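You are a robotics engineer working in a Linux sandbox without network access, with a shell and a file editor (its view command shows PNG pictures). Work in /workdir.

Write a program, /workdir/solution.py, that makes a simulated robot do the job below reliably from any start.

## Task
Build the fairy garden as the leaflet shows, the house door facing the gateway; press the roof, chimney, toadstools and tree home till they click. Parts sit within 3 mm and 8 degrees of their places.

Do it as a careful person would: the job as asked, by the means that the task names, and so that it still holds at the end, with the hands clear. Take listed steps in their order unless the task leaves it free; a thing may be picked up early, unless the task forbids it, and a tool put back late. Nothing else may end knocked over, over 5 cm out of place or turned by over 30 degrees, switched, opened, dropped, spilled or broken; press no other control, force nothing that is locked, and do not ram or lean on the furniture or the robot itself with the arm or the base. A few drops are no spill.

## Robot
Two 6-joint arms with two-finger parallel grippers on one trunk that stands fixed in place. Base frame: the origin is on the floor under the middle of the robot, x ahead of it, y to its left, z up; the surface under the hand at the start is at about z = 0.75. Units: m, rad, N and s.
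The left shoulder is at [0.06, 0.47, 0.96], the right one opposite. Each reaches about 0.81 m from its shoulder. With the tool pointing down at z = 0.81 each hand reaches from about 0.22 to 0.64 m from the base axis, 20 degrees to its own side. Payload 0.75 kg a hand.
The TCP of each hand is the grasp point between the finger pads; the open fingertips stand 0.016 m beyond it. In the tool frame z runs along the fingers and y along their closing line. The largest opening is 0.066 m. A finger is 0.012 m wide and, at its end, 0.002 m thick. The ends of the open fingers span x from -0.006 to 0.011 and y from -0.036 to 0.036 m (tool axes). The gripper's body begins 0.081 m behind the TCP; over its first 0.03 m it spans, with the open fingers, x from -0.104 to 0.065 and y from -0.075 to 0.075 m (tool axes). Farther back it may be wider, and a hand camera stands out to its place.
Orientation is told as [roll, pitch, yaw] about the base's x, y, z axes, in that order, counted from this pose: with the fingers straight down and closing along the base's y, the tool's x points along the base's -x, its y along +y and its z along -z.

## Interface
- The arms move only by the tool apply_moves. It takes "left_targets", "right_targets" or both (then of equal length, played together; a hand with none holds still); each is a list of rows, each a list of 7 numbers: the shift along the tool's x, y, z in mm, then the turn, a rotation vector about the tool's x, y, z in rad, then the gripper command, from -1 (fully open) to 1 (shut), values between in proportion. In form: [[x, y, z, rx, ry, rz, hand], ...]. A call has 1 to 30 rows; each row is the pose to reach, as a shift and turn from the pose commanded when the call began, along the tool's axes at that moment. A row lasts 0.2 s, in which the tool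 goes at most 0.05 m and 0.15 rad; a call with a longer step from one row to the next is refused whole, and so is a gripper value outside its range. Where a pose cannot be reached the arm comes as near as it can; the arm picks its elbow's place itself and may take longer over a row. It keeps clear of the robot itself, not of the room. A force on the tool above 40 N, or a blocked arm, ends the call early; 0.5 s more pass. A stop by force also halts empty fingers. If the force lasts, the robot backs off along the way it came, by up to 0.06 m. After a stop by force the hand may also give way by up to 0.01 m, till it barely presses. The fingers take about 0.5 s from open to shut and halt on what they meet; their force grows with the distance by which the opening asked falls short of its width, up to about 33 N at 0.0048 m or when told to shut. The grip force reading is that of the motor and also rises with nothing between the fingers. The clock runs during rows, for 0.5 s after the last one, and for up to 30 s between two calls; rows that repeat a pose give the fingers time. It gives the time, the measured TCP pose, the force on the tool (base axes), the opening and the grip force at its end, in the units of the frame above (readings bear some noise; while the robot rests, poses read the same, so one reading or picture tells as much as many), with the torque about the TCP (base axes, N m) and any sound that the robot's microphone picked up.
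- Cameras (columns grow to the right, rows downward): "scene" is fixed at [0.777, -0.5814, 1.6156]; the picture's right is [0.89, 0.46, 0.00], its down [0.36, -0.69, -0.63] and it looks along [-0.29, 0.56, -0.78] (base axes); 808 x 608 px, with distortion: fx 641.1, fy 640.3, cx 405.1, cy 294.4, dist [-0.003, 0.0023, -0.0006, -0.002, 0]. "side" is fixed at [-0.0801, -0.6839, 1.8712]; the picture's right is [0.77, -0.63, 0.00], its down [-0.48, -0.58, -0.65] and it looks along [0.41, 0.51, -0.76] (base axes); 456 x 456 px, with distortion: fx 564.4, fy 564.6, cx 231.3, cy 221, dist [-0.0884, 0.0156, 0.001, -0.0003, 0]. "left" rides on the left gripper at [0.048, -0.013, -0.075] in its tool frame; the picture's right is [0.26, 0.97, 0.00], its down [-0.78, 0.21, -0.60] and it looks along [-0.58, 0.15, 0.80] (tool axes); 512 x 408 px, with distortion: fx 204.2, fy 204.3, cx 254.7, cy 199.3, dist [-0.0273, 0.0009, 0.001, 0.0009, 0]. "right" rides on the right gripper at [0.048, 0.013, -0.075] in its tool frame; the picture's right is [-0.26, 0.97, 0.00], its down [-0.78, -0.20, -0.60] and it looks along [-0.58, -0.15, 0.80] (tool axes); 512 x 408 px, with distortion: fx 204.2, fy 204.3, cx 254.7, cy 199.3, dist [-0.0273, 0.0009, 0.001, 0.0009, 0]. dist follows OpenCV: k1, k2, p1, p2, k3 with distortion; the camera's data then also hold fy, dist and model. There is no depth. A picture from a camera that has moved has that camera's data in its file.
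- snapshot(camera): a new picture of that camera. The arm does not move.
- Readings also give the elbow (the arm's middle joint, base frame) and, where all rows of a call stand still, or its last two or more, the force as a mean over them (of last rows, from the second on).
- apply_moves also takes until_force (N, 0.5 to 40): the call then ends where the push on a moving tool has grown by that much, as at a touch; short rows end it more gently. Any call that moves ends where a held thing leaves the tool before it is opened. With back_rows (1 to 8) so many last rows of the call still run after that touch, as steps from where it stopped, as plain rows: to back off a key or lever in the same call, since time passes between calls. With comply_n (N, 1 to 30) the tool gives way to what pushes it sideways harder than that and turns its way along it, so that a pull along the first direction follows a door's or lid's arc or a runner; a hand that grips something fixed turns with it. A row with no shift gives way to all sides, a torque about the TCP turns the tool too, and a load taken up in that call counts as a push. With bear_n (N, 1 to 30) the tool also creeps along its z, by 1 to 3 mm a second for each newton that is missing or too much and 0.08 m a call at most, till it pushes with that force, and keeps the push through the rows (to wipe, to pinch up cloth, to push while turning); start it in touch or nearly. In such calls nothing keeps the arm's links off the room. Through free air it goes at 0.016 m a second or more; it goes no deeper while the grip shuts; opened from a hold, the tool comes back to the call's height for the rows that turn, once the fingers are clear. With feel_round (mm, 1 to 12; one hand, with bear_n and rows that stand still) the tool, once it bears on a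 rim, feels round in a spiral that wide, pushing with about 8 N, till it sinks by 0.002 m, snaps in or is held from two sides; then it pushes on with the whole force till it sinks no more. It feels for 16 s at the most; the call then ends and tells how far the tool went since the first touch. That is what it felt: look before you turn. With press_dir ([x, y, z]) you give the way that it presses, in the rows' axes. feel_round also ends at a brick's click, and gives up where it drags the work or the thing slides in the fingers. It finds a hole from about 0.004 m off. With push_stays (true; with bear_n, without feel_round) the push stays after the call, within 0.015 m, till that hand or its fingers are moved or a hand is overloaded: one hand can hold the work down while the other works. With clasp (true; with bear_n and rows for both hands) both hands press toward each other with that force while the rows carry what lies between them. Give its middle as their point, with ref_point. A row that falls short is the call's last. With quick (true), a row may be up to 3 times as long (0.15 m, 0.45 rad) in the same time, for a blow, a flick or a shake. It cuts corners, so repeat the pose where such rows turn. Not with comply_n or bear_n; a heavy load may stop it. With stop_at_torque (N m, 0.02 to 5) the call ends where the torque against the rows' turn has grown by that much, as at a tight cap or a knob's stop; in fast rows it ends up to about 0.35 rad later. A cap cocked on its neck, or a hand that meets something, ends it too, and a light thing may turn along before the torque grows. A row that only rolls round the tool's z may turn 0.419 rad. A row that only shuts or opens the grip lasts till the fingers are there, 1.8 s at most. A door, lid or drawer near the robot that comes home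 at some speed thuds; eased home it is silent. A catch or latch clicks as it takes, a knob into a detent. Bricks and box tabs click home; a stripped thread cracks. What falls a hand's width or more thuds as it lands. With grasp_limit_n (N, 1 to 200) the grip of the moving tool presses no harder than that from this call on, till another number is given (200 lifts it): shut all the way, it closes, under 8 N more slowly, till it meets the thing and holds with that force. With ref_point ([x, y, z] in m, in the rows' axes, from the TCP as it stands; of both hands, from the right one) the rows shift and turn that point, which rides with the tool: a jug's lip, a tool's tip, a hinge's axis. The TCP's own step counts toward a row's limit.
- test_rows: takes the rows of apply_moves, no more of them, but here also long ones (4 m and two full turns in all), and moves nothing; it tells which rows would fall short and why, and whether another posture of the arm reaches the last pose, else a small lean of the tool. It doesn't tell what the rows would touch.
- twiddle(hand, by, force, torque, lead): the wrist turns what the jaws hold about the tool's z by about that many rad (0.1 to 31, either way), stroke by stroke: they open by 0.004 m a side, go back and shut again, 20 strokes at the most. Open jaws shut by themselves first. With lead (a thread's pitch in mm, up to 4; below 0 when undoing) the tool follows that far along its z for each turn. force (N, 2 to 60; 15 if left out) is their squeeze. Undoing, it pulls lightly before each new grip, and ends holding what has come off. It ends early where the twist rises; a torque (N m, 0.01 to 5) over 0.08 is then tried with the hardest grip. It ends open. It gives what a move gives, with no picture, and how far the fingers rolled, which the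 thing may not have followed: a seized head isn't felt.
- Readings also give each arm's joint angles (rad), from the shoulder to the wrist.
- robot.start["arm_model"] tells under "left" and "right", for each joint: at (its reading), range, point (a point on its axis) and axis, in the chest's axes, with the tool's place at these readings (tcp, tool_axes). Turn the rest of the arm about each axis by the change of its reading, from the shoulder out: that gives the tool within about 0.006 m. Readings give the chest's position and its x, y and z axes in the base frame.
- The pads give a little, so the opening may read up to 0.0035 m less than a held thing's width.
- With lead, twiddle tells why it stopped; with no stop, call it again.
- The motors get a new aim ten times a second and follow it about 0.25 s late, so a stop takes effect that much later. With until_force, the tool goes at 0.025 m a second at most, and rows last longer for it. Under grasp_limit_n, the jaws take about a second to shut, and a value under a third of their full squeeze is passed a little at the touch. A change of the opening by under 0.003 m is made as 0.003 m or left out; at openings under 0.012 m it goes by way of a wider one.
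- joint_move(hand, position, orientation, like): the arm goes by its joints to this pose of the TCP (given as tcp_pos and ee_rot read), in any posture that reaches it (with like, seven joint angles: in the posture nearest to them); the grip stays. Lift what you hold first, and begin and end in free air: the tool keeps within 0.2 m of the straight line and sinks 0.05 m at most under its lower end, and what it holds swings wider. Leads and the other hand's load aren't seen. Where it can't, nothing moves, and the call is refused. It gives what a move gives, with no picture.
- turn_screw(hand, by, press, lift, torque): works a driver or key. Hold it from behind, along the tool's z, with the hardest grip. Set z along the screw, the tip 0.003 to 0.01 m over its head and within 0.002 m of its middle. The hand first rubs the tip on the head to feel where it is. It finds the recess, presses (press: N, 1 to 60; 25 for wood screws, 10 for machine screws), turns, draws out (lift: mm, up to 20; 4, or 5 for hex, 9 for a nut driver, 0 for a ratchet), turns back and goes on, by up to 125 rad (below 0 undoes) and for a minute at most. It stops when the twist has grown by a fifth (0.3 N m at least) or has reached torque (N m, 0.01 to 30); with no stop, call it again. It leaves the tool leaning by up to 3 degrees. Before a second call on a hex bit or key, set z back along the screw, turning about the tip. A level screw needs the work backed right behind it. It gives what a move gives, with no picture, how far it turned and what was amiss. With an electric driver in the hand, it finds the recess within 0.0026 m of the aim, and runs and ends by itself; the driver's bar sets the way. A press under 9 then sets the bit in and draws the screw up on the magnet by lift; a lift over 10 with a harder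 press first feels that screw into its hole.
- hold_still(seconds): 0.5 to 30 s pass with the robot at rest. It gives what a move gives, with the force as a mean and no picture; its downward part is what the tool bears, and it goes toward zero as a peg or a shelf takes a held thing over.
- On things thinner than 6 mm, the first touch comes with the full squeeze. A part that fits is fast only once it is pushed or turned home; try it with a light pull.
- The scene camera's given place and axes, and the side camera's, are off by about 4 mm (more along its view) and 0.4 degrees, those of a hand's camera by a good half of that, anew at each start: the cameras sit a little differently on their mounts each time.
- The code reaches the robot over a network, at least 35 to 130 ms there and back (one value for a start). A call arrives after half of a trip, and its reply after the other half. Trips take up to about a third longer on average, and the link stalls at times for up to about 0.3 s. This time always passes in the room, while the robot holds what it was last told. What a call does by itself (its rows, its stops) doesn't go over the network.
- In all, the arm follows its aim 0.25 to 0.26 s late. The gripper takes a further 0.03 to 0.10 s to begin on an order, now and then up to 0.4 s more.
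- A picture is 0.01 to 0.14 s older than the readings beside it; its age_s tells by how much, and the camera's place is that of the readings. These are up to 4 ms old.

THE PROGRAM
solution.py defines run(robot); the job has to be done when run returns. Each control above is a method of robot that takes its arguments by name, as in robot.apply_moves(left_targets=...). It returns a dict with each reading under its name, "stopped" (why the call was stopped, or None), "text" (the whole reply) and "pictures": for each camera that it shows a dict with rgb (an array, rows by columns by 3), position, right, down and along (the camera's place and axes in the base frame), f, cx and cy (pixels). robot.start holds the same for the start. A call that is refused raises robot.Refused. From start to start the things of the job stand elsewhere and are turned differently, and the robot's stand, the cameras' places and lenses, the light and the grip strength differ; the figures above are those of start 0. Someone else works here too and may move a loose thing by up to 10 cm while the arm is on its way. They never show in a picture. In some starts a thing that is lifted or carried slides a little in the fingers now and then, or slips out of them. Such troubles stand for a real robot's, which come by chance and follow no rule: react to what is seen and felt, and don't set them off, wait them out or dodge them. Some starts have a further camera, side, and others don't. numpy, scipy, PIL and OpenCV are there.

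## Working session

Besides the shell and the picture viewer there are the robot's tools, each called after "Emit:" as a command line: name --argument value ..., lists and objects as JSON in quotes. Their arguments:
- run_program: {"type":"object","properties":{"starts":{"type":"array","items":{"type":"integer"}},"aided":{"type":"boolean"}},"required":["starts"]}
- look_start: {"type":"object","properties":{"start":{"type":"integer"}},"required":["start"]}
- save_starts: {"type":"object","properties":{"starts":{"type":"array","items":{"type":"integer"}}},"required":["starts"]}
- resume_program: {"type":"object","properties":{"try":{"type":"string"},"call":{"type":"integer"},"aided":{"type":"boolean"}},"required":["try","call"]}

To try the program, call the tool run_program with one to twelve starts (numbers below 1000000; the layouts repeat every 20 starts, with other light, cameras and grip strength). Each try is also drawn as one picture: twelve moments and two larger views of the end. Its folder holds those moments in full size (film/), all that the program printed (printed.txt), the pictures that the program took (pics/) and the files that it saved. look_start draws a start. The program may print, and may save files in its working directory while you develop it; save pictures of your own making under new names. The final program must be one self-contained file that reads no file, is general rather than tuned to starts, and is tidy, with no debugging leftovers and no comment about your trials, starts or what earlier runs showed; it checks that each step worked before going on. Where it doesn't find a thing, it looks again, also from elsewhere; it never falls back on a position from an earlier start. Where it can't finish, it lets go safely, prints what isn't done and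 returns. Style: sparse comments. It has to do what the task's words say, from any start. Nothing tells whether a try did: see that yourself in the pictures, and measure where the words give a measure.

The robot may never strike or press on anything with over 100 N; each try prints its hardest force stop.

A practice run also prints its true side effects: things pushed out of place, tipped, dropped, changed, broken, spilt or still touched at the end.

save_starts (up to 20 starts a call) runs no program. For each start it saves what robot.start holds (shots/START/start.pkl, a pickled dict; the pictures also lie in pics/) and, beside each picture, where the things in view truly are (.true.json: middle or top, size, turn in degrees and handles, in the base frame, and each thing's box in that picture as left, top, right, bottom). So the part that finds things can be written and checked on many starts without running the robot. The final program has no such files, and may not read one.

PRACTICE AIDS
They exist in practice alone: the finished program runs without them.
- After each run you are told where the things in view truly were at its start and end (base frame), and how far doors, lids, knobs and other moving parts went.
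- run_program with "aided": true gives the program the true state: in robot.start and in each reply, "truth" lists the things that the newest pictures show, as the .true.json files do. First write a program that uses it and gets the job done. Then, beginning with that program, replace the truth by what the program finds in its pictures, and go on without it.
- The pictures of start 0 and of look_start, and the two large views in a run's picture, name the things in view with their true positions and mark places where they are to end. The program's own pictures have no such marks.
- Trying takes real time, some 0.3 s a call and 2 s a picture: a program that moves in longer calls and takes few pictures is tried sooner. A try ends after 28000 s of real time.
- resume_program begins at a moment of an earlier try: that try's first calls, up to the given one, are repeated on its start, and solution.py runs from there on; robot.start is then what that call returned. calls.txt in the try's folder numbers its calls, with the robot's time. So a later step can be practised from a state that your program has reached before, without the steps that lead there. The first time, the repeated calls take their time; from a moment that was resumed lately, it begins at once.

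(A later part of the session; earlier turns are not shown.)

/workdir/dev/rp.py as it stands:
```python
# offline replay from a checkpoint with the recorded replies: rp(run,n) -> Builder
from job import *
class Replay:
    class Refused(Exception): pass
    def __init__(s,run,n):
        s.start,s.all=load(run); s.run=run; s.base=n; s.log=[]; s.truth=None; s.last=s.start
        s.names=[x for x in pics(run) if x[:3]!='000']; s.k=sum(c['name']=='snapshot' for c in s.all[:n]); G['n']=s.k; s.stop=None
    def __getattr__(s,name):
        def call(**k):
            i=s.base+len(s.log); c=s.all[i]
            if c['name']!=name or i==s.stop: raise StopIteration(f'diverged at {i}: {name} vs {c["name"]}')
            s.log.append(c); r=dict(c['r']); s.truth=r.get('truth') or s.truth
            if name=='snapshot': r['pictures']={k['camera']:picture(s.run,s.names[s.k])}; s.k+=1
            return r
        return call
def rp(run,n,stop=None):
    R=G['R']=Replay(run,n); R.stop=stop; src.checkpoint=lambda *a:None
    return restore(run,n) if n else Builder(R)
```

View /workdir/v/a.png

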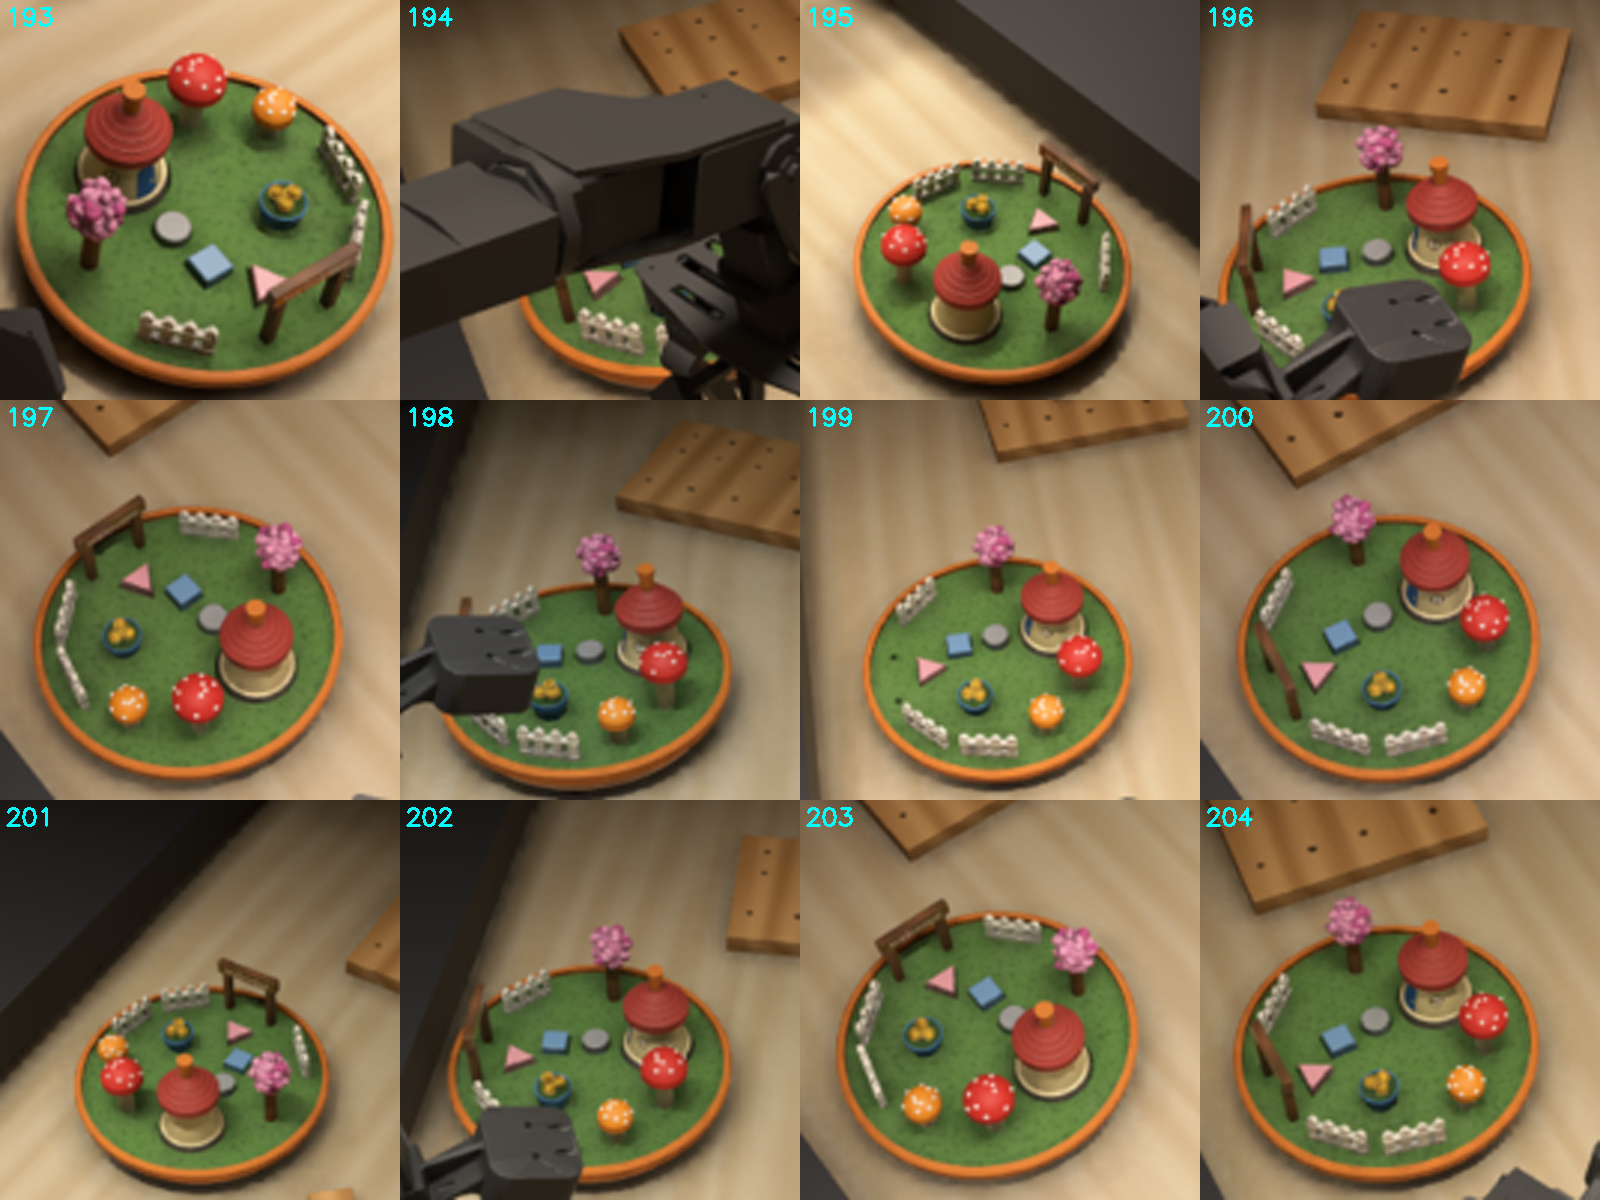

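View /workdir/runs/041_start199/film.png

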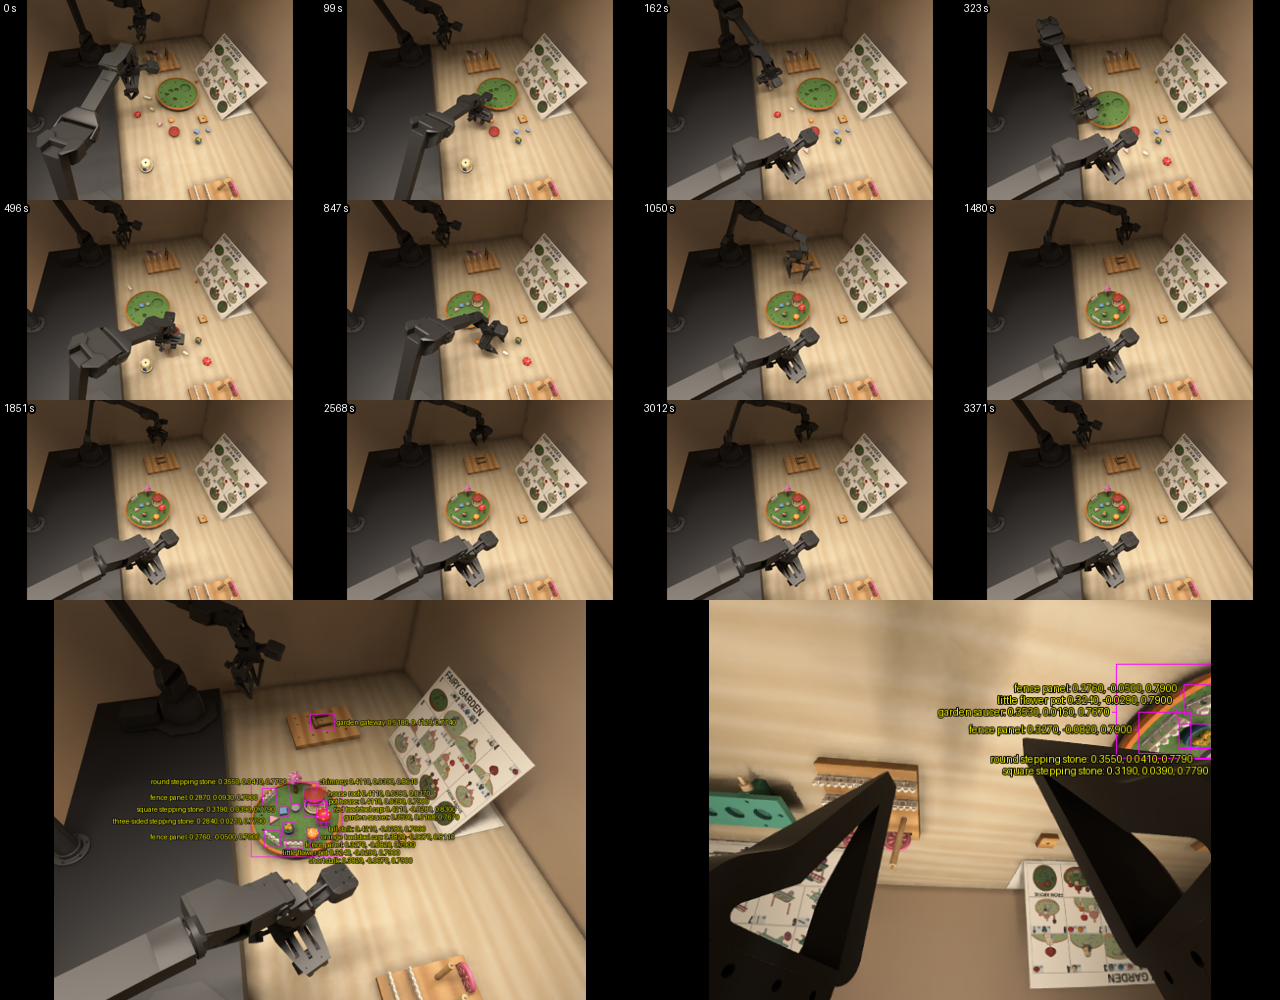

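```bash
cd /workdir; awk '$2>1200 && $2<1700' runs/041_start199/calls.txt | awk '{printf "%s:%s:%s ", $1,$2,substr($4,1,5)}' | fold -w 200; echo; ls runs/041_start199/pics | grep png | wc -l; ls runs/041_start199/pics | grep png | sed -n '1,3p'; ls runs/041_start194/pics | grep png | tail -8; cat dev/fv.py; cat dev/t11.py
```

```text
817:1202.1:apply 818:1205.2:apply 819:1205.3:snaps 820:1205.5:snaps 821:1207.6:apply 822:1209.0:apply 823:1209.8:apply 824:1210.8:apply 825:1211.6:apply 826:1212.4:apply 827:1212.5:snaps 828:1212.6:sn
aps 829:1214.2:apply 830:1215.0:apply 831:1215.8:apply 832:1216.6:apply 833:1217.4:apply 834:1218.2:apply 835:1220.1:apply 836:1221.9:apply 837:1223.5:apply 838:1224.4:apply 839:1225.2:apply 840:1226.
0:apply 841:1226.1:snaps 842:1226.2:snaps 843:1227.9:apply 844:1228.7:apply 845:1229.5:apply 846:1230.3:apply 847:1231.1:apply 848:1232.3:apply 849:1233.3:apply 850:1234.8:apply 851:1236.8:apply 852:1
236.9:snaps 853:1237.0:snaps 854:1240.7:apply 855:1246.6:apply 856:1246.7:snaps 857:1247.7:apply 858:1248.6:apply 859:1250.4:apply 860:1251.2:apply 861:1252.0:apply 862:1252.8:apply 863:1253.6:apply 8
64:1254.7:apply 865:1256.0:apply 866:1257.0:apply 867:1258.8:apply 868:1258.9:snaps 869:1265.6:apply 870:1266.5:apply 871:1271.2:apply 872:1271.3:snaps 873:1271.4:snaps 874:1273.9:apply 875:1275.5:app
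ly 876:1276.3:apply 877:1277.2:apply 878:1277.3:snaps 879:1277.4:snaps 880:1279.2:apply 881:1280.0:apply 882:1280.8:apply 883:1281.7:apply 884:1282.5:apply 885:1283.7:apply 886:1284.7:apply 887:1286.5
:apply 888:1288.5:apply 889:1288.6:snaps 890:1288.7:snaps 891:1294.4:apply 892:1300.5:apply 893:1300.6:snaps 894:1301.7:apply 895:1303.2:apply 896:1304.8:apply 897:1305.7:apply 898:1306.5:apply 899:13
07.3:apply 900:1308.1:apply 901:1309.1:apply 902:1310.5:apply 903:1311.7:apply 904:1312.5:apply 905:1314.3:apply 906:1314.4:snaps 907:1321.2:apply 908:1324.8:apply 909:1330.2:apply 910:1330.3:snaps 91
1:1330.4:snaps 912:1333.0:apply 913:1334.7:apply 914:1335.5:apply 915:1336.3:apply 916:1336.4:snaps 917:1336.5:snaps 918:1338.2:apply 919:1339.0:apply 920:1339.8:apply 921:1340.7:apply 922:1341.5:appl
y 923:1342.3:apply 924:1343.5:apply 925:1344.5:apply 926:1345.5:apply 927:1347.5:apply 928:1347.6:snaps 929:1347.7:snaps 930:1353.9:apply 931:1358.5:apply 932:1358.7:snaps 933:1359.9:apply 934:1360.8:
apply 935:1362.6:apply 936:1363.5:apply 937:1364.4:apply 938:1365.2:apply 939:1366.0:apply 940:1367.0:apply 941:1367.8:apply 942:1368.8:apply 943:1369.6:apply 944:1371.4:apply 945:1371.5:snaps 946:137
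4.0:apply 947:1375.0:apply 948:1376.0:apply 949:1376.8:apply 950:1378.6:apply 951:1382.1:apply 952:1385.2:apply 953:1385.3:snaps 954:1389.0:apply 955:1389.1:snaps 956:1392.4:apply 957:1392.5:snaps 958
:1396.3:apply 959:1396.4:snaps 960:1429.4:apply 961:1429.5:snaps 962:1434.8:apply 963:1434.8:snaps 964:1440.2:apply 965:1440.3:snaps 966:1446.9:apply 967:1447.0:snaps 968:1479.6:apply 969:1479.7:snaps
 970:1483.8:apply 971:1484.0:snaps 972:1489.8:apply 973:1489.9:snaps 974:1495.3:apply 975:1495.4:snaps 976:1527.6:apply 977:1527.7:snaps 978:1531.3:apply 979:1531.4:snaps 980:1535.7:apply 981:1535.8:s
naps 982:1539.2:apply 983:1539.3:snaps 984:1575.3:apply 985:1575.4:snaps 986:1576.5:apply 987:1577.3:apply 988:1579.1:apply 989:1580.1:apply 990:1584.0:apply 991:1587.3:apply 992:1587.4:snaps 993:1590
.2:apply 994:1590.3:snaps 995:1592.9:apply 996:1593.0:snaps 997:1597.7:apply 998:1597.8:snaps 999:1633.8:apply 1000:1633.9:snaps 1001:1635.0:apply 1002:1636.0:apply 1003:1636.8:apply 1004:1638.7:apply
 1005:1643.5:apply 1006:1647.0:apply 1007:1647.1:snaps 1008:1650.3:apply 1009:1650.4:snaps 1010:1657.7:apply 1011:1657.8:snaps 1012:1663.4:apply 1013:1663.5:snaps 1014:1699.8:apply 1015:1699.9:snaps 
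337
000_left.png
000_right.png
000_scene.png
963_left.png
965_right.png
970_left.png
971_right.png
982_left.png
983_right.png
986_left.png
987_right.png
# sheet of logged fits: fv.py run first last [names]
from src import *
run,a,b=sys.argv[1],int(sys.argv[2]),int(sys.argv[3]); only=sys.argv[4].split(',') if len(sys.argv)>4 and sys.argv[4] else None; size=int(sys.argv[5]) if len(sys.argv)>5 else 250
SH={'saucer':SAUCER,'rack':RACK,'block':BLOCK.shape,'leaflet':LEAFLET,**{n:k.shape for n,k,*_ in STEPS}}
names=[n for n in pics(run) if n[:3]!='000']; ims=[]
for name,views,start,pose,score,count,sur in pickle.load(open(f'/workdir/runs/{run}/fits.pkl','rb')):
    for n,P in views:
        if a<=n<=b and (name in only if only else name!='saucer'):
            ims.append(overlay(View(picture(run,names[n-1]),P),[(SH[name],pose)],size,text=f'p{n} {name[:9]} {score:.2f} n{count} s{sur:.1f}'))
print(len(ims)); save('a',grid(ims[:30],min(len(ims),1500//size)))
# replay a run from a checkpoint, printing where each Mishap is raised
from rp import *
import traceback
run,n,stop=sys.argv[1],int(sys.argv[2]),int(sys.argv[3])
B=rp(run,n,stop)
old=Mishap.__init__
def init(s,*a):
    print('RAISE',a,[f'{f.name}:{f.lineno}' for f in traceback.extract_stack()[-7:-1]]); Exception.__init__(s,*a)
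Mishap.__init__=init
try:
    if n==0: B.begin(); B.build()
    else:
        B.moored=B.moored; name=[l for l in open(f'/workdir/runs/{run}/dev.txt') if l.startswith(f'{n:4d} ') and '=====' in l][-1].split('===== ')[1].split(' clock')[0]
        k=[s[0] for s in STEPS].index(name) if name!='review' else None
        if k is None: B.persist(3,B.review)
        else:
            for name,_,base,seat,depth,_ in STEPS[k:]:
                if name in B.undone() and base not in B.undone(): B.persist(4,B.install,B.named[name],B.named[base],seat,depth*MM)
except StopIteration as e: print(e)
```

```bash
cd /workdir; cat src/g_find.py
```

```text
# ---------------------------------------------------------------- finding things

CELL = 0.0025
FLOOR = box(np.arange(0.2, 0.86, CELL), np.arange(-0.62, 0.6, CELL), [TABLE]).reshape(264, -1, 3)
CHROMA = np.array([[1 / 3, 1 / 3, 1 / 3], [1, -1, 0], [0, -1, 1]], np.float32)


def shifts(reach, step):
    span = np.arange(-reach, reach + step / 2, step)
    return box(span, span, [0])


def yawed(spot, rest, step, full=2 * np.pi):
    return frame(about(Z, np.arange(0, full - 1e-6, step)), spot) @ rest


def table_points(view):
    """The points at the table's height that every fourth row and column of the picture show."""
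    size = view.image[2::4, 2::4].shape[:2]
    return view.ground(np.argwhere(np.ones(size))[:, ::-1] * 4 + 1.5, TABLE).reshape(*size, 3)


def covered(view, screens, margin=0):
    points = table_points(view)
    hidden = screened(view.eye, points.reshape(-1, 3), screens).reshape(points.shape[:2])
    return cv2.dilate(np.uint8(hidden), np.ones((2 * margin + 1,) * 2)) > 0


def bare(view, others):
    """Where, in every fourth row and column of the picture, nothing known hides the table."""
    points = table_points(view)
    return (np.all((points >= FLOOR[0, 0] - 0.01) & (points <= FLOOR[-1, -1] + 0.01), -1)
            & ~covered(view, view.screens, 2) & ~covered(view, others))


def without_print(view, others):
    """A view that is blind to the leaflet, whose pictures and margins look like parts."""
    for screen in (screen for screen in others if screen[0] is LEAFLET):
        view = copy(view)
        view.blind = cv2.resize(np.float32(covered(view, [screen], 2)), view.image.shape[1::-1]) > 0.5
    return view


def tinted(view, clear):
    """Each pixel's colour relative to the bare table round it."""
    logs = np.log(cv2.GaussianBlur(view.image, (0, 0), 0.7) + 6) @ CHROMA.T
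    coarse = logs[2::4, 2::4]
    table = np.median(coarse[clear], 0) if clear.any() else coarse.mean((0, 1))
    for sigma in (20, 12, 7):
        weight = (clear * np.exp(-0.5 * norm((coarse - table) / (0.04 * sigma, 0.07, 0.1)) ** 2))[..., None]
        sums = cv2.GaussianBlur(np.dstack([coarse * weight, weight]).astype(np.float32), (0, 0), sigma)
        table = (sums[..., :3] + 0.01 * table) / (sums[..., 3:] + 0.01)
    return logs - cv2.resize(table.astype(np.float32), logs.shape[1::-1])


def likeness(tints, colours):
    """How surely each tint is one of the colours, rather than the table in light or shade."""
    def near(colour, scatter):
        return np.exp(-0.5 * np.sum(((tints - np.float32(colour)) / np.float32(scatter)) ** 2, -1))

    own = sum(near(colour, np.array([0.4, 0.07, 0.09]) + 0.2 * norm(np.array(colour[1:]))) for colour in colours)
    return own / (own + 0.15 + 12 * near((0, 0, 0), (0.1, 0.03, 0.04)) + 3 * near((-0.4, 0.03, -0.05), (0.3, 0.05, 0.07)))


def disc(radius):
    kernel = cv2.getStructuringElement(cv2.MORPH_ELLIPSE, (2 * round(radius / CELL) + 1,) * 2)
    return kernel / kernel.sum()


def peaks(score, count, apart):
    score, found = score.copy(), []
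    while len(found) < count and score.max() > 0.06:
        found.append(np.unravel_index(score.argmax(), score.shape))
        score[norm(FLOOR - FLOOR[found[-1]]) < apart] = 0
    return found


def sharpness(view, points):
    """About how many pixels a millimetre of the table spans there."""
    sight = view.eye - points
    return sight[..., 2] / norm(sight) ** 2 * view.focal[0] * MM


def unglared(view, pixels):
    return np.interp(view.read(cv2.blur(view.image[..., 1], (15, 15)), pixels), (225, 252), (1, 0.45))


def overlap(shape, pose, others):
    """How deep the shape reaches into any of the others; its middle counts fivefold."""
    depths = (other.depth(place(inverse(at) @ pose, np.vstack([shape.corners, shape.middle]))) for other, at in others)
    return max((max(each.max(), 5 * each[-1]) for each in depths), default=0)


def scan(shape, poses, views, others, moves, paints=None):
    """Each pose's best shift by the edges, and by the paint that lies inside the outline but not outside; best first."""
    found = []
    for pose in poses:
        score = np.zeros(len(moves))
        for k, view in enumerate(views):
            pixels, normals, flow, _, outer = view.outline(shape, pose, others, 130)
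            pixels = pixels + np.moveaxis(flow[..., :3] @ moves.T, 2, 0)
            score += view.match(pixels, normals) / len(views)
            for depth in (-3.5, -1.5, 1.5, 3.5) if paints else ():
                seen = view.read(paints[k], pixels[:, outer] + depth * normals[outer])
                score -= np.sign(depth) * seen.sum(1) / max(outer.sum(), 15) / (4 * len(views))
        found.append((score.max(), shifted(pose, moves[score.argmax()])))
    return sorted(found, key=lambda option: -option[0])


class Survey:
    """Some views, and a chart of the colours on the table, and on the supports that stand on it, put together from them."""

    def __init__(self, views, others=(), height=0.01, supports=()):
        self.views = [without_print(view, others) for view in views]
        self.tints, self.floor, total, weights = {}, FLOOR, 0, 1e-4
        if supports:
            tops = Room([place(pose, shape.solids[0]) for shape, pose in supports]).sunk(FLOOR)
            self.floor = FLOOR + tops[..., :1] * MM * Z
        for view in self.views:
            clear = bare(view, others)
            self.tints[view] = tinted(view, clear & bare(view, supports) if supports else clear)
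            pixels = view.project(self.floor + height * Z)
            clear = view.read(cv2.resize(np.float32(clear), view.image.shape[1::-1]) > 0.5, pixels)
            weight = (sharpness(view, FLOOR) * unglared(view, pixels)) ** 4 * view.inside(pixels) * clear
            total, weights = total + view.read(self.tints[view], pixels) * weight[..., None], weights + weight
        self.chart = (total / weights[..., None]).astype(np.float32)
        self.strange = np.zeros(weights.shape, np.float32)
        for pose in (pose for shape, pose in supports if shape is SAUCER):
            self.strange[(norm(FLOOR - pose[:3, 3]) < 0.114) & (weights > 0.01) & (likeness(self.chart, [GRASS]) < 0.3)] = 0.5

    def best(self, spot, radius, others, count=1):
        """The views that show the spot best."""
        points = spot + lathe((radius, 0.005), (radius / 2, 0.02), sides=8)

        def worth(view):
            pixels = view.project(points)
            framed = view.inside(pixels) & ~screened(view.eye, points, view.screens)
            shown = framed * (1 - 0.5 * screened(view.eye, points, others))
            return shown.mean() ** 3 * sharpness(view, spot) * unglared(view, pixels).mean()

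        return sorted(self.views, key=worth, reverse=True)[:count]

    def evidence(self, colours, others):
        """Where the colours show, or anything else than grass on the lawn."""
        evidence = np.maximum(likeness(self.chart, colours), self.strange)
        for shape, pose in others:
            hull = cv2.convexHull(np.int32((place(pose, shape.corners) - FLOOR[0, 0])[:, 1::-1] / CELL + 0.5).copy())
            cv2.fillConvexPoly(evidence, hull, 0)
            cv2.polylines(evidence, [hull], True, 0, 2)
        return evidence

    def rectangles(self, colours, size, others, count, askew=np.pi / 2):
        """Poses of the rectangles of this size that the colours fill best."""
        evidence, yaws, scores = np.minimum(self.evidence(colours, others), 0.3), np.arange(-askew, askew, 0.05), []
        cells = shifts(CELL * 98, CELL).reshape(197, 197, 3)
        for rot in about(Z, yaws):
            beyond = (np.abs(cells @ rot)[..., :2] - np.array(size) / 2).max(-1)
            inner, ring = beyond < 0, np.abs(beyond - 0.022) < 0.01
            scores.append(cv2.filter2D(evidence, -1, inner / inner.sum() - ring / ring.sum()))
        return [frame(about(Z, yaws[np.argmax(scores, 0)[cell]]), FLOOR[cell]) for cell in peaks(np.max(scores, 0), count, 0.05)]

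    def clutter(self, others):
        """Boxes round the large things that aren't part of the kit."""
        mask = np.uint8(self.evidence([WOOD, GLOSSY_WOOD, BROWN, GREY, PINK], others) > 0.5)
        for operation, radius in ((cv2.MORPH_CLOSE, 0.012), (cv2.MORPH_OPEN, 0.042), (cv2.MORPH_DILATE, 0.006)):
            mask = cv2.morphologyEx(mask, operation, np.uint8(disc(radius) > 0))
        outlines = (cv2.boxPoints(cv2.minAreaRect(contour))[:, ::-1] * CELL + FLOOR[0, 0, :2]
                    for contour in cv2.findContours(mask, cv2.RETR_EXTERNAL, cv2.CHAIN_APPROX_NONE)[0])
        return [Shape([np.vstack([level(outline / MM, 0), level(outline / MM, 110)])]) for outline in outlines]

    def rate(self, kind, pose, view, others, reach):
        """The pose fitted to one view, and how well it explains it; what is hidden there counts for little."""
        shape, paints = kind.shape, [likeness(self.tints[view], kind.colours)]
        basis = spread((0.002, 0.002, 0.001), (0.02, 0.02, 0.1 if kind.period(pose) else 0), shape.middle @ pose[:3, :3].T)
        fit = track(shape, scan(shape, [pose], [view], others, shifts(reach, 0.002), paints)[0][1], basis, [view], others)
        score = scan(shape, [fit.pose], [view], others, shifts(0.001, 0.001), paints)[0][0]
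        whole = shape.outline(place(inverse(pose), view.eye)[0], 2 / view.focal[0], shape.detail)[0]
        shown = min(1, fit.count / max(1, len(whole)))
        return fit.pose, shown * (score + fit.score) + (1 - shown) * 0.5

    def blobs(self, kind, others, count):
        """Spots where the kind's colours stand out, and how much of them there is round about."""
        thick, reach = np.sort(np.ptp(kind.shape.corners, axis=0))[1] / 2, kind.shape.radius + 0.008
        evidence = self.evidence(kind.colours, others)
        inner, near, far = (cv2.filter2D(evidence, -1, disc(radius)) for radius in (thick, reach, reach + 0.012))
        share = (reach / (reach + 0.012)) ** 2
        around = (far - share * near) / (1 - share)
        score = (inner - 1.5 * around) * (FLOOR[..., 1] > -0.52)
        return [(self.floor[cell], around[cell]) for cell in peaks(score, count, max(0.025, 1.2 * thick))]

    def find(self, kind, others, count=5, askew=False, also=()):
        """For a few spots, the best pose there of a part of this kind, at rest or else askew, with its rating; best first."""
        shape, found = kind.shape, []
        step, moves = min(0.26, 0.006 / shape.radius), shifts(min(shape.radius * 0.7, 0.03), 0.002)
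        spots = self.blobs(kind, others, count)
        for spot in also:
            spots.append((self.floor.reshape(-1, 3)[norm(FLOOR - spot).argmin()], 0))
        for spot, around in spots:
            views, options = self.best(spot, shape.radius, others, 2 + askew), []
            paints = [likeness(self.tints[views[0]], kind.colours)]
            first, *scans = (scan(shape, yawed(spot, rest, step, kind.period(rest) or step), views[:1], others, moves, paints)
                             for rest in kind.rests + (kind.postures if askew else []))
            for _, pose in first[:3] + sorted((each[0] for each in scans), key=lambda option: -option[0])[:6]:
                if askew:
                    pose = seek(shape, pose, spread(4 * MM, 0.13, pose[:3, :3] @ shape.middle), views, others).pose
                rated = [self.rate(kind, pose, view, others, 0.008 * (view is not views[0] or askew)) for view in views]
                pose = pose if askew else rated[0][0]
                sunk = np.clip(overlap(shape, pose, others) / MM - 5, 0, 10)
                upset = abs(pose[2, 2] - kind.rests[0][2, 2]) > 0.5 and not askew
                rating = np.average([rating for _, rating in rated], weights=(2, 1, 1)[:len(rated)])
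                options.append((rating - sunk / 10 - 0.2 * upset - max(around - 0.05, 0), pose))
            found.append(max(options, key=lambda option: option[0]))
        return sorted(found, key=lambda option: -option[0])


def find_saucer(views, garden):
    """Fits the garden to the round patch of green: the fit, and the view in which it was made."""
    survey = Survey(views, height=LAWN * MM)
    for cell in peaks(cv2.filter2D(likeness(survey.chart, [GRASS]), -1, disc(0.12)) * (FLOOR[..., 0] < 0.72), 1, 0):
        view, = survey.best(FLOOR[cell], 0.1, ())
        found = scan(garden, yawed(FLOOR[cell], np.eye(4), 0.07), [view], (), shifts(0.03, 0.003))
        basis = spread((0.004, 0.004, 0.006), (0.04, 0.04, 0.03), LAWN * MM * Z)
        return max((seek(garden, pose, basis, [view]) for _, pose in found[:5]), key=lambda fit: fit.score), view
    return None, None


def find_rack(survey, shape, others):
    fits = []
    for pose in survey.rectangles([WOOD, GLOSSY_WOOD, BROWN], (0.23, 0.17), others, 4):
        views = survey.best(pose[:3, 3], 0.1, others, 2)
        poses = pose @ frame(about(Z, np.add.outer((0, np.pi), np.arange(-0.06, 0.07, 0.03)).ravel()))
        pose = scan(shape, poses, views, others, shifts(0.014, 0.002))[0][1]
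        fits.append(seek(shape, pose, spread((0.002, 0.002, 0.001), (0, 0, 0.02)), views, others))
    return max(fits, key=lambda fit: fit.score, default=None)


def find_leaflet(survey, others):
    """Fits the leaflet to the strip of paper along its foot."""
    fits = []
    for pose in survey.rectangles([GREY, CREAM], (0.02, 0.42), others, 4, 0.6):
        views = survey.best(pose[:3, 3] + 0.1 * (X + Z), 0.12, others, 3)
        poses = pose @ frame(about(Z, np.arange(-0.04, 0.05, 0.02)), -0.015 * X)
        pose = scan(LEAFLET, poses, views, others, shifts(0.03, 0.003) * (0.4, 1, 1))[0][1]
        fits.append(seek(LEAFLET, pose, spread((0.002, 0.003, 0), (0, 0, 0.01)), views, others))
    return max(fits, key=lambda fit: fit.score, default=None)
```

```bash
cd /workdir; cat src/i_scout.py
```

```text
# ---------------------------------------------------------------- knowing where things are

# the left hand's round over the table, which the right hand mirrors: x, y, z, azimuth, tilt
ROUND = np.array([(0.38, 0.36, 0.92, -1.2, -0.4), (0.38, 0.12, 0.92, -0.8, -0.4), (0.38, 0.2, 0.98, 0, -0.4),
                  (0.5, 0.2, 0.92, 0.8, -0.4), (0.5, 0.36, 0.92, 0.4, -0.4), (0.56, 0.44, 0.92, 0.4, -0.2),
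                  (0.62, 0.2, 0.92, 0, 0.4), (0.62, 0.2, 0.92, -0.8, 0.4)])
# the looks at the saucer: bearing off the arm's own, elevation, distance
CIRCLE = (0, 1.2, 0.28), (1.1, 0.9, 0.2), (0.5, 0.6, 0.2), (-0.5, 0.7, 0.18), (-1.1, 1.0, 0.22)
PLAINEST_FIRST = ["roof", "red cap", "square stone", "three-sided stone", "flower pot", "tree", "house", "round stone",
                  "block", "orange cap", "chimney", "tall stalk", "short stalk", *RACKED]
COMBED = box((0.3, 0.5, 0.68), np.arange(-0.4, 0.6, 0.19), [TABLE])
PLAIN, SURE, LIKELY = 1.15, 0.85, 0.6
NEARBY = 0.13
ARM_DOUBT = 1.8 * MM, 0.005


def grounded(shape, pose):
    return shifted(pose, (TABLE - place(pose, shape.corners)[:, 2].min()) * Z)


def door_votes(view, pose, others):
    """For each turn of the house by 2 degrees, how well the blue door and the windows' dark frames show on its wall."""
    degrees, heights = np.meshgrid(np.arange(0, 360, 2), np.arange(18, 47))
    aside = 180 - np.abs(180 - degrees)
    across, up = (aside - 62) / 2.4, heights - 34.7
    frames = (np.hypot(across, up) < 5.9) & ((np.hypot(across, up) > 4.6) | (np.minimum(np.abs(across), np.abs(up)) < 0.5))
    points, normals = house_wall(degrees.ravel(), heights.ravel())
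    points, normals = place(pose, points * MM), normals @ pose[:3, :3].T
    pixels, facing = view.project(points), np.sum(unit(view.eye - points) * normals, 1)
    shown = np.interp(facing, (0.15, 0.45), (0, 1)) * view.inside(pixels) * ~screened(view.eye, points, view.screens + others)
    wall, shown = np.log(view.sample(pixels.reshape(*degrees.shape, 2)).clip(0) + 5), shown.reshape(degrees.shape)
    blue = wall[..., 2] - wall[..., 0]
    blue = np.clip((blue - np.percentile(blue[shown >= shown.max() / 2], 30)) / 0.4 - 0.5, 0, 1)
    lines = np.clip(cv2.morphologyEx(wall[..., 0], cv2.MORPH_BLACKHAT, np.ones((5, 5))) / 0.4, 0, 1)
    lines, frames = (cv2.GaussianBlur(np.float32(each), (0, 0), 1) for each in (lines, frames))
    pairs = ((aside < 19) & (heights < 42), 2 * blue - 1), (6 * frames, lines - 0.35 * frames.max())
    return sum(np.array([np.sum(np.roll(pattern, k, 1) * shown * seen) for k in range(180)]) for pattern, seen in pairs)


class Scout(Hands):
    def __init__(self, robot):
        super().__init__(robot)
        shapes = {"saucer": SAUCER, "rack": RACK, "leaflet": LEAFLET}
        self.named = {name: Thing(name, shape) for name, shape in shapes.items()}
        self.named["block"] = Thing("block", BLOCK.shape, BLOCK)
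        self.named.update({name: Thing(name, kind.shape, kind, clicks) for name, kind, *_, clicks in STEPS})
        self.things = list(self.named.values())
        self.saucer, self.rack = self.named["saucer"], self.named["rack"]
        for name, spot in RACKED.items():
            self.named[name].base, self.named[name].seat = self.rack, spot
        self.sightings, self.marks, self.overview = [], [], []
        self.lost = self.astray = True

    def learn(self, view, fit, moved=False):
        """Calibrates the arms by one more sighting of the saucer."""
        if fit is None or fit.score < 0.6 or fit.count < 50:
            return False
        if moved:
            self.marks.append(frame(about(Z, heading(fit.pose[:3, 0])), np.r_[fit.pose[:2, 3], TABLE]))
        self.sightings.append((view.arm.hand, view.readings, len(self.marks) - 1, inverse(fit.pose) @ view.pose,
                               sighting_weight(view, fit)))
        self.marks = calibrate(self.arms, self.sightings, self.marks)
        self.saucer.settle(self.marks[-1])
        return True

    def garden(self):
        """The saucer with the parts that sit in it."""
        return Group([(SAUCER, np.eye(4))] + [(thing.shape, inverse(self.saucer.pose) @ thing.pose)
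                                              for thing in self.known(self.saucer) if thing.root is self.saucer])

    def fit_saucer(self, view, shift, turning):
        pose, others = self.saucer.pose, self.others(*(thing for thing in self.things if thing.root is self.saucer))
        fit = seek(self.garden(), pose, camera_spread(view, pose, shift, turning), [view], others)
        fitted(self.saucer, [view], pose, fit)  # dev
        return fit

    def sweep(self, arm):
        side, views = 1 if arm.hand == "left" else -1, []
        arm.open(OPEN)
        arm.bias = np.zeros(6)
        for x, y, z, azimuth, tilt in ROUND * (1, side, 1, side, 1):
            arm.swing(pointing([x, y, z], azimuth, tilt))
            views.append(self.look(arm))
        arm.swing(forward(arm.hand, PARKED[arm.hand]))
        return views

    def survey(self):
        """Both hands look over the whole table; calibrates them and finds everything that lies loose."""
        views, moved = [], True
        for arm in self.arms.values():
            self.park(arm)
        for arm in self.arms.values():
            own = self.sweep(arm)
            fit, first = find_saucer(own, self.garden())
            if self.learn(first, fit, moved):
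                moved = False
                for view in sorted(own, key=lambda view: norm(view.eye - self.saucer.middle)):
                    self.renew(view)
                    if view is not first:
                        self.learn(view, self.fit_saucer(view, 0.004, 0.025))
            views += own
        if moved:
            raise Mishap("the saucer isn't to be seen")
        for view in views:
            self.renew(view)
        loose = [self.named[name] for name in PLAINEST_FIRST if self.named[name].base is None]
        for thing in loose:
            thing.lose()
        self.find_fixtures(views)
        self.overview, self.lost, self.astray = views, False, False
        self.find_loose(loose)
        missing = [thing for thing in loose if thing.seat is None and thing.kind is not BLOCK]
        if missing:
            self.overview += self.comb(sorted(COMBED, key=lambda spot: spot[1]))
            self.find_loose(missing)

    def comb(self, spots):
        """A look down on each of the spots, from the left and the right in turn."""
        views = []
        for k, spot in enumerate(spots):
            arm = self.nearest(spot)
            self.park(self.other(arm))
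            dislike = sloping(1.15, heading(spot - SHOULDER[arm.hand]) + 0.7 * (-1) ** k)
            if self.vantage(arm, spot + lathe((0.05, 0.03), sides=6), 0.22, dislike):
                views.append(self.look(arm))
        return views

    def find_loose(self, loose):
        """Finds these parts where they lie on the table, and takes a closer look where there is doubt."""
        survey, doubtful = Survey(self.overview, self.others()), []
        for thing in loose:
            leads = [(rating, pose) for rating, pose in survey.find(thing.kind, self.others()) if rating > LIKELY]
            for rating, pose in leads[:1]:
                log("found", thing.name, rating, pose[:3, 3] / MM, np.degrees(np.arccos(pose[2, 2])), *(r for r, _ in leads[1:2]))  # dev
                thing.askew = False
                if thing.kind is not BLOCK or rating > SURE:
                    thing.settle(grounded(thing.shape, pose))
                rivalled = len(leads) > 1 and rating < min(PLAIN, leads[1][0] + 0.25)
                if thing.kind is not BLOCK and (rating < SURE or rivalled):
                    doubtful.append((thing, leads))
        block, roof = self.named["block"], self.named["roof"]
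        if block.seat is None and roof.seat is not None and roof.base is None:
            block.settle(frame(pos=np.r_[roof.middle[:2], TABLE]))
        for thing, leads in doubtful:
            self.follow_up(thing, leads)

    def follow_up(self, part, leads):
        for rating, pose in leads[:3]:
            part.settle(pose)
            if rating > LIKELY and self.study(part):
                return
        part.settle(None)

    def rummage(self, part, views, count, also=()):
        """Leads to a part that may lean on something, or lie on the lawn or the rack."""
        others = self.others(part, self.saucer, self.rack)
        survey = Survey(views, others, supports=[(thing.shape, thing.pose) for thing in (self.saucer, self.rack)])
        leads = survey.find(part.kind, others, count, True, also)
        log("rummage", part.name, *(x for r, p in leads[:3] for x in (r, place(p, part.shape.middle)[0] / MM, np.degrees(np.arccos(p[2, 2])))))  # dev
        return leads

    def search(self, part):
        """Looks for a part that has gone astray: round the spot where it was last, then everywhere."""
        part.sought = True
        if part.last is not None:
            views = self.comb(part.last * (1, 1, 0) + level(polygon(0.04, 4), TABLE))
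            self.follow_up(part, self.rummage(part, views, 4, [part.last]) if views else [])
        if part.seat is None:
            self.survey()
        if part.seat is None:
            self.follow_up(part, self.rummage(part, self.overview, 6))
        return part.seat is not None

    def find_fixtures(self, views):
        """Finds the rack, the leaflet and whatever large things stand about."""
        others = [(thing.shape, thing.pose) for thing in self.known() if thing.root is self.saucer]
        survey = Survey(views, others, 0.015)
        racked = [thing for thing in self.things if thing.base is self.rack]
        laden = rack_shape(*(place(thing.seat, piece) for thing in racked for piece in thing.shape.pieces))
        for thing, fit in ((self.rack, find_rack(survey, laden, others)), (self.named["leaflet"], find_leaflet(survey, others))):
            log(thing.name, fit and fit.score)  # dev
            if fit and fit.score > (0.3 if thing.seat is None else 0.5):
                thing.settle(grounded(thing.shape, fit.pose))
            elif thing.seat is None:
                raise Mishap(f"the {thing.name} isn't to be seen")
        self.things = list(self.named.values())
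        for shape in survey.clutter(self.others()):
            self.things.append(Thing("clutter", shape))
            self.things[-1].settle(frame(pos=TABLE * Z))

    def circle_saucer(self):
        """Both hands look at the saucer from several sides, which finds it anew and calibrates them there."""
        moved = True
        for arm in (arm for arm in self.arms.values() if not self.held(arm)):
            self.park(self.other(arm))
            arm.bias = np.zeros(6)
            for aside, elevation, distance in CIRCLE:
                dislike = sloping(elevation, heading(self.saucer.middle - SHOULDER[arm.hand]) + aside)
                if self.vantage(arm, place(self.saucer.pose, lathe((80, LAWN), sides=6) * MM), distance, dislike, [self.saucer]):
                    view = self.look(arm)
                    fit = find_saucer([view], self.garden())[0] if moved else self.fit_saucer(view, 0.004, 0.02)
                    moved = not self.learn(view, fit, moved) and moved
        self.lost = self.astray = moved
        if moved:
            raise Mishap("the saucer isn't where it was")

    def locate(self, *arms):
        """A picture by each arm, whose place is corrected by the saucer in it; the saucer may have crept, too."""
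        for arm in arms:
            arm.bias = np.zeros(6)
        views, found = [self.look(arm) for arm in arms], {}
        for view in views:
            fit = self.fit_saucer(view, 0.002, 0.008)
            if fit.score < 0.6:
                fit = max(fit, self.fit_saucer(view, 0.005, 0.02), key=lambda fit: fit.score - 0.02 * fit.surprise)
            if fit.score > 0.45 and fit.count > 20:
                found[view] = fit.pose
        if not found:
            self.astray = True
            raise Mishap("the saucer isn't where it was")
        crept = np.mean([gap(self.saucer.pose, pose) for pose in found.values()], 0)
        self.saucer.settle(twisted(self.saucer.pose, crept * (0.2, 0.2, 0, 0, 0, 0.2)))
        for view, pose in found.items():
            view.arm.correct(self.saucer.pose @ inverse(pose))
            self.renew(view)
        return views

    def triangulate(self, views, doubts):
        """Fits the garden, the doubted things and the arms to the views at once; gives each thing's pose and score."""
        garden = [thing for thing in self.known() if thing.root is self.saucer]
        doubts = {**{thing: thing.doubt(0.5, 0.7) * (thing is not self.saucer) for thing in garden}, **doubts}
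        owners, terms, scores = [view.arm for view in views] + list(doubts), [], dict.fromkeys(doubts, 0)
        for view, (thing, doubt) in product(views, doubts.items()):
            pose, others, blocks = thing.pose, self.others(thing), {thing: doubt}
            if len(view.outline(thing.shape, pose, others, thing.shape.detail)[0]) < 15:
                continue
            for arm, sign in ((view.arm, -1), (thing.base, 1)):
                if isinstance(arm, Arm):
                    blocks[arm] = blocks.get(arm, 0) + sign * spread(*ARM_DOUBT, (arm.pose - pose)[:3, 3])
            basis = np.hstack([blocks.get(owner, np.zeros((6, 6))) for owner in owners])
            fit = seek(thing.shape, pose, basis, [view], others)
            fitted(thing, [view], pose, fit)  # dev
            scores[thing] = max(scores[thing], fit.score * min(1, fit.count / 30))
            if fit.score > 0.5:
                terms.append((basis, gap(pose, fit.pose), firmness(thing.shape, fit, view.eye)))
        x = fuse(*map(np.array, zip(*terms))) if terms else np.zeros(6 * len(owners))
        x = dict(zip(owners, x.reshape(-1, 6)))
        for view in views:
            view.arm.correct(twisted(view.arm.pose, spread(*ARM_DOUBT) @ x[view.arm]) @ inverse(view.arm.pose))
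            self.renew(view)
        return {thing: (twisted(thing.pose, doubt @ x[thing]), scores[thing]) for thing, doubt in doubts.items()}

    def regain(self, part, views):
        """Searches for a held part that may have turned or slid between the fingers."""
        arm, others, before = part.base, self.others(part), part.gripped
        pad, axes = arm.pose @ frame(pos=(PAD, 0, TIP - 4 * MM)), arm.pose[:3, :3]
        poses = pad @ frame(about(Y, np.radians(np.arange(-60, 61, 4)))) @ inverse(pad) @ part.pose
        paints = [likeness(tinted(view, bare(view, self.others())), part.kind.colours) for view in views]
        found = scan(part.shape, poses, views, others, shifts(0.01, 0.00125)[:, (0, 2, 1)] @ axes.T, paints)
        starts = [part.pose] + [pose for _, pose in found[:4]]
        fits = [self.refit(part, views, (1, 0.7, 1), (1, 2, 1), axes, pose) for pose in starts]
        shown = np.array([fit.count + 1 for fit in fits]) / max(fit.count + 1 for fit in fits)
        ratings = shown * [fit.score + scan(part.shape, [fit.pose], views, others, shifts(MM, MM), paints)[0][0] - 0.5
                           for fit in fits]
        log("  regain", *ratings, gap(part.pose, fits[np.argmax(ratings)].pose) @ np.kron(np.eye(2), axes) / MM)  # dev
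        if max(ratings) > ratings[0] + 0.05:
            part.settle(fits[np.argmax(ratings)].pose, arm)
            part.gripped = part.seat
        return part.gripped is not before

    def freedom(self, thing):
        """By how many degrees a loose thing's tilt and heading may be off."""
        if thing.kind in (ROOF, TREE) or thing.askew:
            return 5, 5, 5 * (thing.kind is not ROOF)
        return 0.5, 0.5, 5 if thing.kind is None or thing.kind.period(thing.pose) else 0

    def study(self, part):
        """Looks closely at a loose part, from more sides if need be, and brings it and its neighbours up to date."""
        arm, views, best, glimpses = self.nearest(part.middle), [], (0, None, None), 0
        bearing, before = heading(part.middle - SHOULDER[arm.hand]), part.pose
        self.park(self.other(arm))
        looks = (0.14, 1.2, None), (0.21, 1.3, None), (0.15, 0.85, bearing + 1), (0.15, 0.85, bearing - 1)
        for distance, elevation, azimuth in looks:
            if best[0] > PLAIN or not self.vantage(arm, part.corners[::3], distance, sloping(elevation, azimuth), [part]):
                continue
            view, others = self.look(arm), self.others(part)
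            views.append(view)
            self.refresh_around(part, view)
            found = Survey([view], others).find(part.kind, others, 3, also=[part.middle])
            found = [(rating, part.away(pose) > 0.025, pose) for rating, pose in found if part.away(pose) < NEARBY]
            log("study", part.name, *(f"{r:.2f}/{part.away(p) / MM:.0f}" for r, _, p in found[:5]))  # dev
            rating, moved, pose = max(found, key=lambda option: option[0] - 0.25 * option[1], default=(0, False, None))
            glimpses += rating > LIKELY and not moved
            if rating - 0.25 * moved > max(SURE if moved else LIKELY, best[0]):
                part.settle(pose)
                best = (SURE if moved else rating), pose, view
        leads = self.rummage(part, views, 2, [part.middle]) if views and best[0] < PLAIN else []
        leads = [(rating, pose) for rating, pose in leads if part.away(pose) < NEARBY]
        part.askew = bool(leads) and leads[0][0] > max(SURE, best[0] + 0.12)
        if not part.askew and best[0] < SURE and glimpses < 2:
            part.lose()
            return False
        part.settle(leads[0][1] if part.askew else best[1])
        self.examine(arm, part, views[-1] if part.askew else best[2], before)
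        return True

    def refresh_around(self, part, view):
        for thing in self.known(part):
            near = norm((thing.middle - part.middle)[:2]) < thing.shape.radius + 0.08
            if near and thing.base is None and not thing.askew and (thing.kind or thing is self.rack):
                fit = self.refit(thing, [view], (5, 5, 1.5), (0.5, 0.5, self.freedom(thing)[2] if thing.kind else 1))
                if fit.score > 0.55 and fit.count > 30:
                    thing.settle(grounded(thing.shape, fit.pose))

    def examine(self, arm, part, view, before):
        """Fits a part closely, and finds out what doesn't show at a glance: a stalk's ends, the door, what the roof stands on."""
        if not part.askew:
            part.settle(self.refit(part, [view], (2, 2, 2), self.freedom(part)).pose)
            sight, lift = part.middle - view.eye, part.corners[:, 2].min() - TABLE
            part.settle(shifted(part.pose, -lift * sight / sight[2]))
        if part.kind in STALKS:
            along = part.pose[:3, 2] @ before[:3, 2]
            part.ends *= np.sign(along) * (abs(along) > 0.9)
            self.tell_ends(part, [view])
            for aside in (1.57, -1.57, 0.8):
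                dislike = sloping(0.9, heading(part.pose[:3, 2]) + aside)
                if part.ends < 0.1 and self.vantage(arm, part.corners[::3], 0.115, dislike, [part]):
                    self.tell_ends(part, [self.look(arm)])
        elif part.kind is HOUSE:
            self.find_door(arm, part, view)
        elif part.kind is ROOF:
            self.find_pedestal(arm, part)

    def tell_ends(self, stalk, views):
        """Adds to the evidence on which end is the foot; true if that has changed."""
        for view in views:
            fit = self.refit(stalk, [view], (2, 2, 2), (2, 2, 3))
            fits = [self.refit(stalk, [view], 0.5, 1, pose=pose) for pose in (fit.pose, stalk.reversed(fit.pose))]
            stalk.ends += (fits[0].score - fits[1].score) * (fit.count > 40)
            log("  ends", stalk.ends, *(fit.score for fit in fits))  # dev
        swapped, stalk.ends = stalk.ends < 0, abs(stalk.ends)
        if swapped:
            stalk.settle(stalk.reversed(stalk.pose), stalk.base)
        return swapped

    def find_pedestal(self, arm, roof):
        """If the roof may stand on its block, looks under it for the way that the block is turned."""
        block = self.named["block"]
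        if block.seat is None or norm((block.middle - roof.middle)[:2]) < 0.02:
            foot = roof.pose[:3, 3] * (1, 1, 0) + TABLE * Z
            if self.vantage(arm, foot + lathe((0.02, 0.008), sides=6), 0.14, sloping(0.4), [roof, block]):
                view = self.look(arm)
                seen = self.refit(roof, [view], (3, 3, 7), (1, 1, 0)).pose
                others = self.others(roof, block) + [(roof.shape, seen)]
                paints = [likeness(tinted(view, bare(view, others)), BLOCK.colours)]
                poses = yawed(seen[:3, 3], frame(pos=-9 * MM * Z), 0.06, np.pi / 2)
                score, pose = scan(PEDESTAL, poses, [view], others, shifts(0.002, 0.001), paints)[0]
                log("pedestal", score, np.degrees(heading(pose[:3, 0])), seen[:3, 3] / MM, foot / MM)  # dev
                if score > 0.25:
                    block.shape = PEDESTAL
                    block.settle(frame(pose[:3, :3], foot))
                    roof.settle(frame(pos=foot + 9 * MM * Z))

    def door_turn(self, house, pose, views):
        """By how much the house is turned from this pose, or None if its wall doesn't tell."""
        spots = [self.refit(house, [view], (4, 4, 3), (1, 1, 0), pose=pose).pose for view in views]
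        votes = sum(door_votes(view, spot, self.others(house)) for view, spot in zip(views, spots))
        best = votes.argmax()
        log("  door", 2 * best, votes[best], np.roll(votes, -best)[8:-7].max())  # dev
        return wrap(np.radians(2 * best)) if votes[best] > np.roll(votes, -best)[8:-7].max() + 25 else None

    def find_door(self, arm, house, view):
        views, first = [view], heading(house.middle - view.eye)
        for aside in (0, 1.5, -1.5, 3):
            if self.vantage(arm, house.corners[::3], 0.15, sloping(0.75, first + aside), [house]):
                views.append(self.look(arm))
                angle = self.door_turn(house, house.pose, views)
                if angle is not None:
                    turned = house.pose @ frame(about(Z, angle))
                    return house.settle(self.refit(house, views[-1:], (2, 2, 1), (0.3, 0.3, 2), pose=turned).pose)
```

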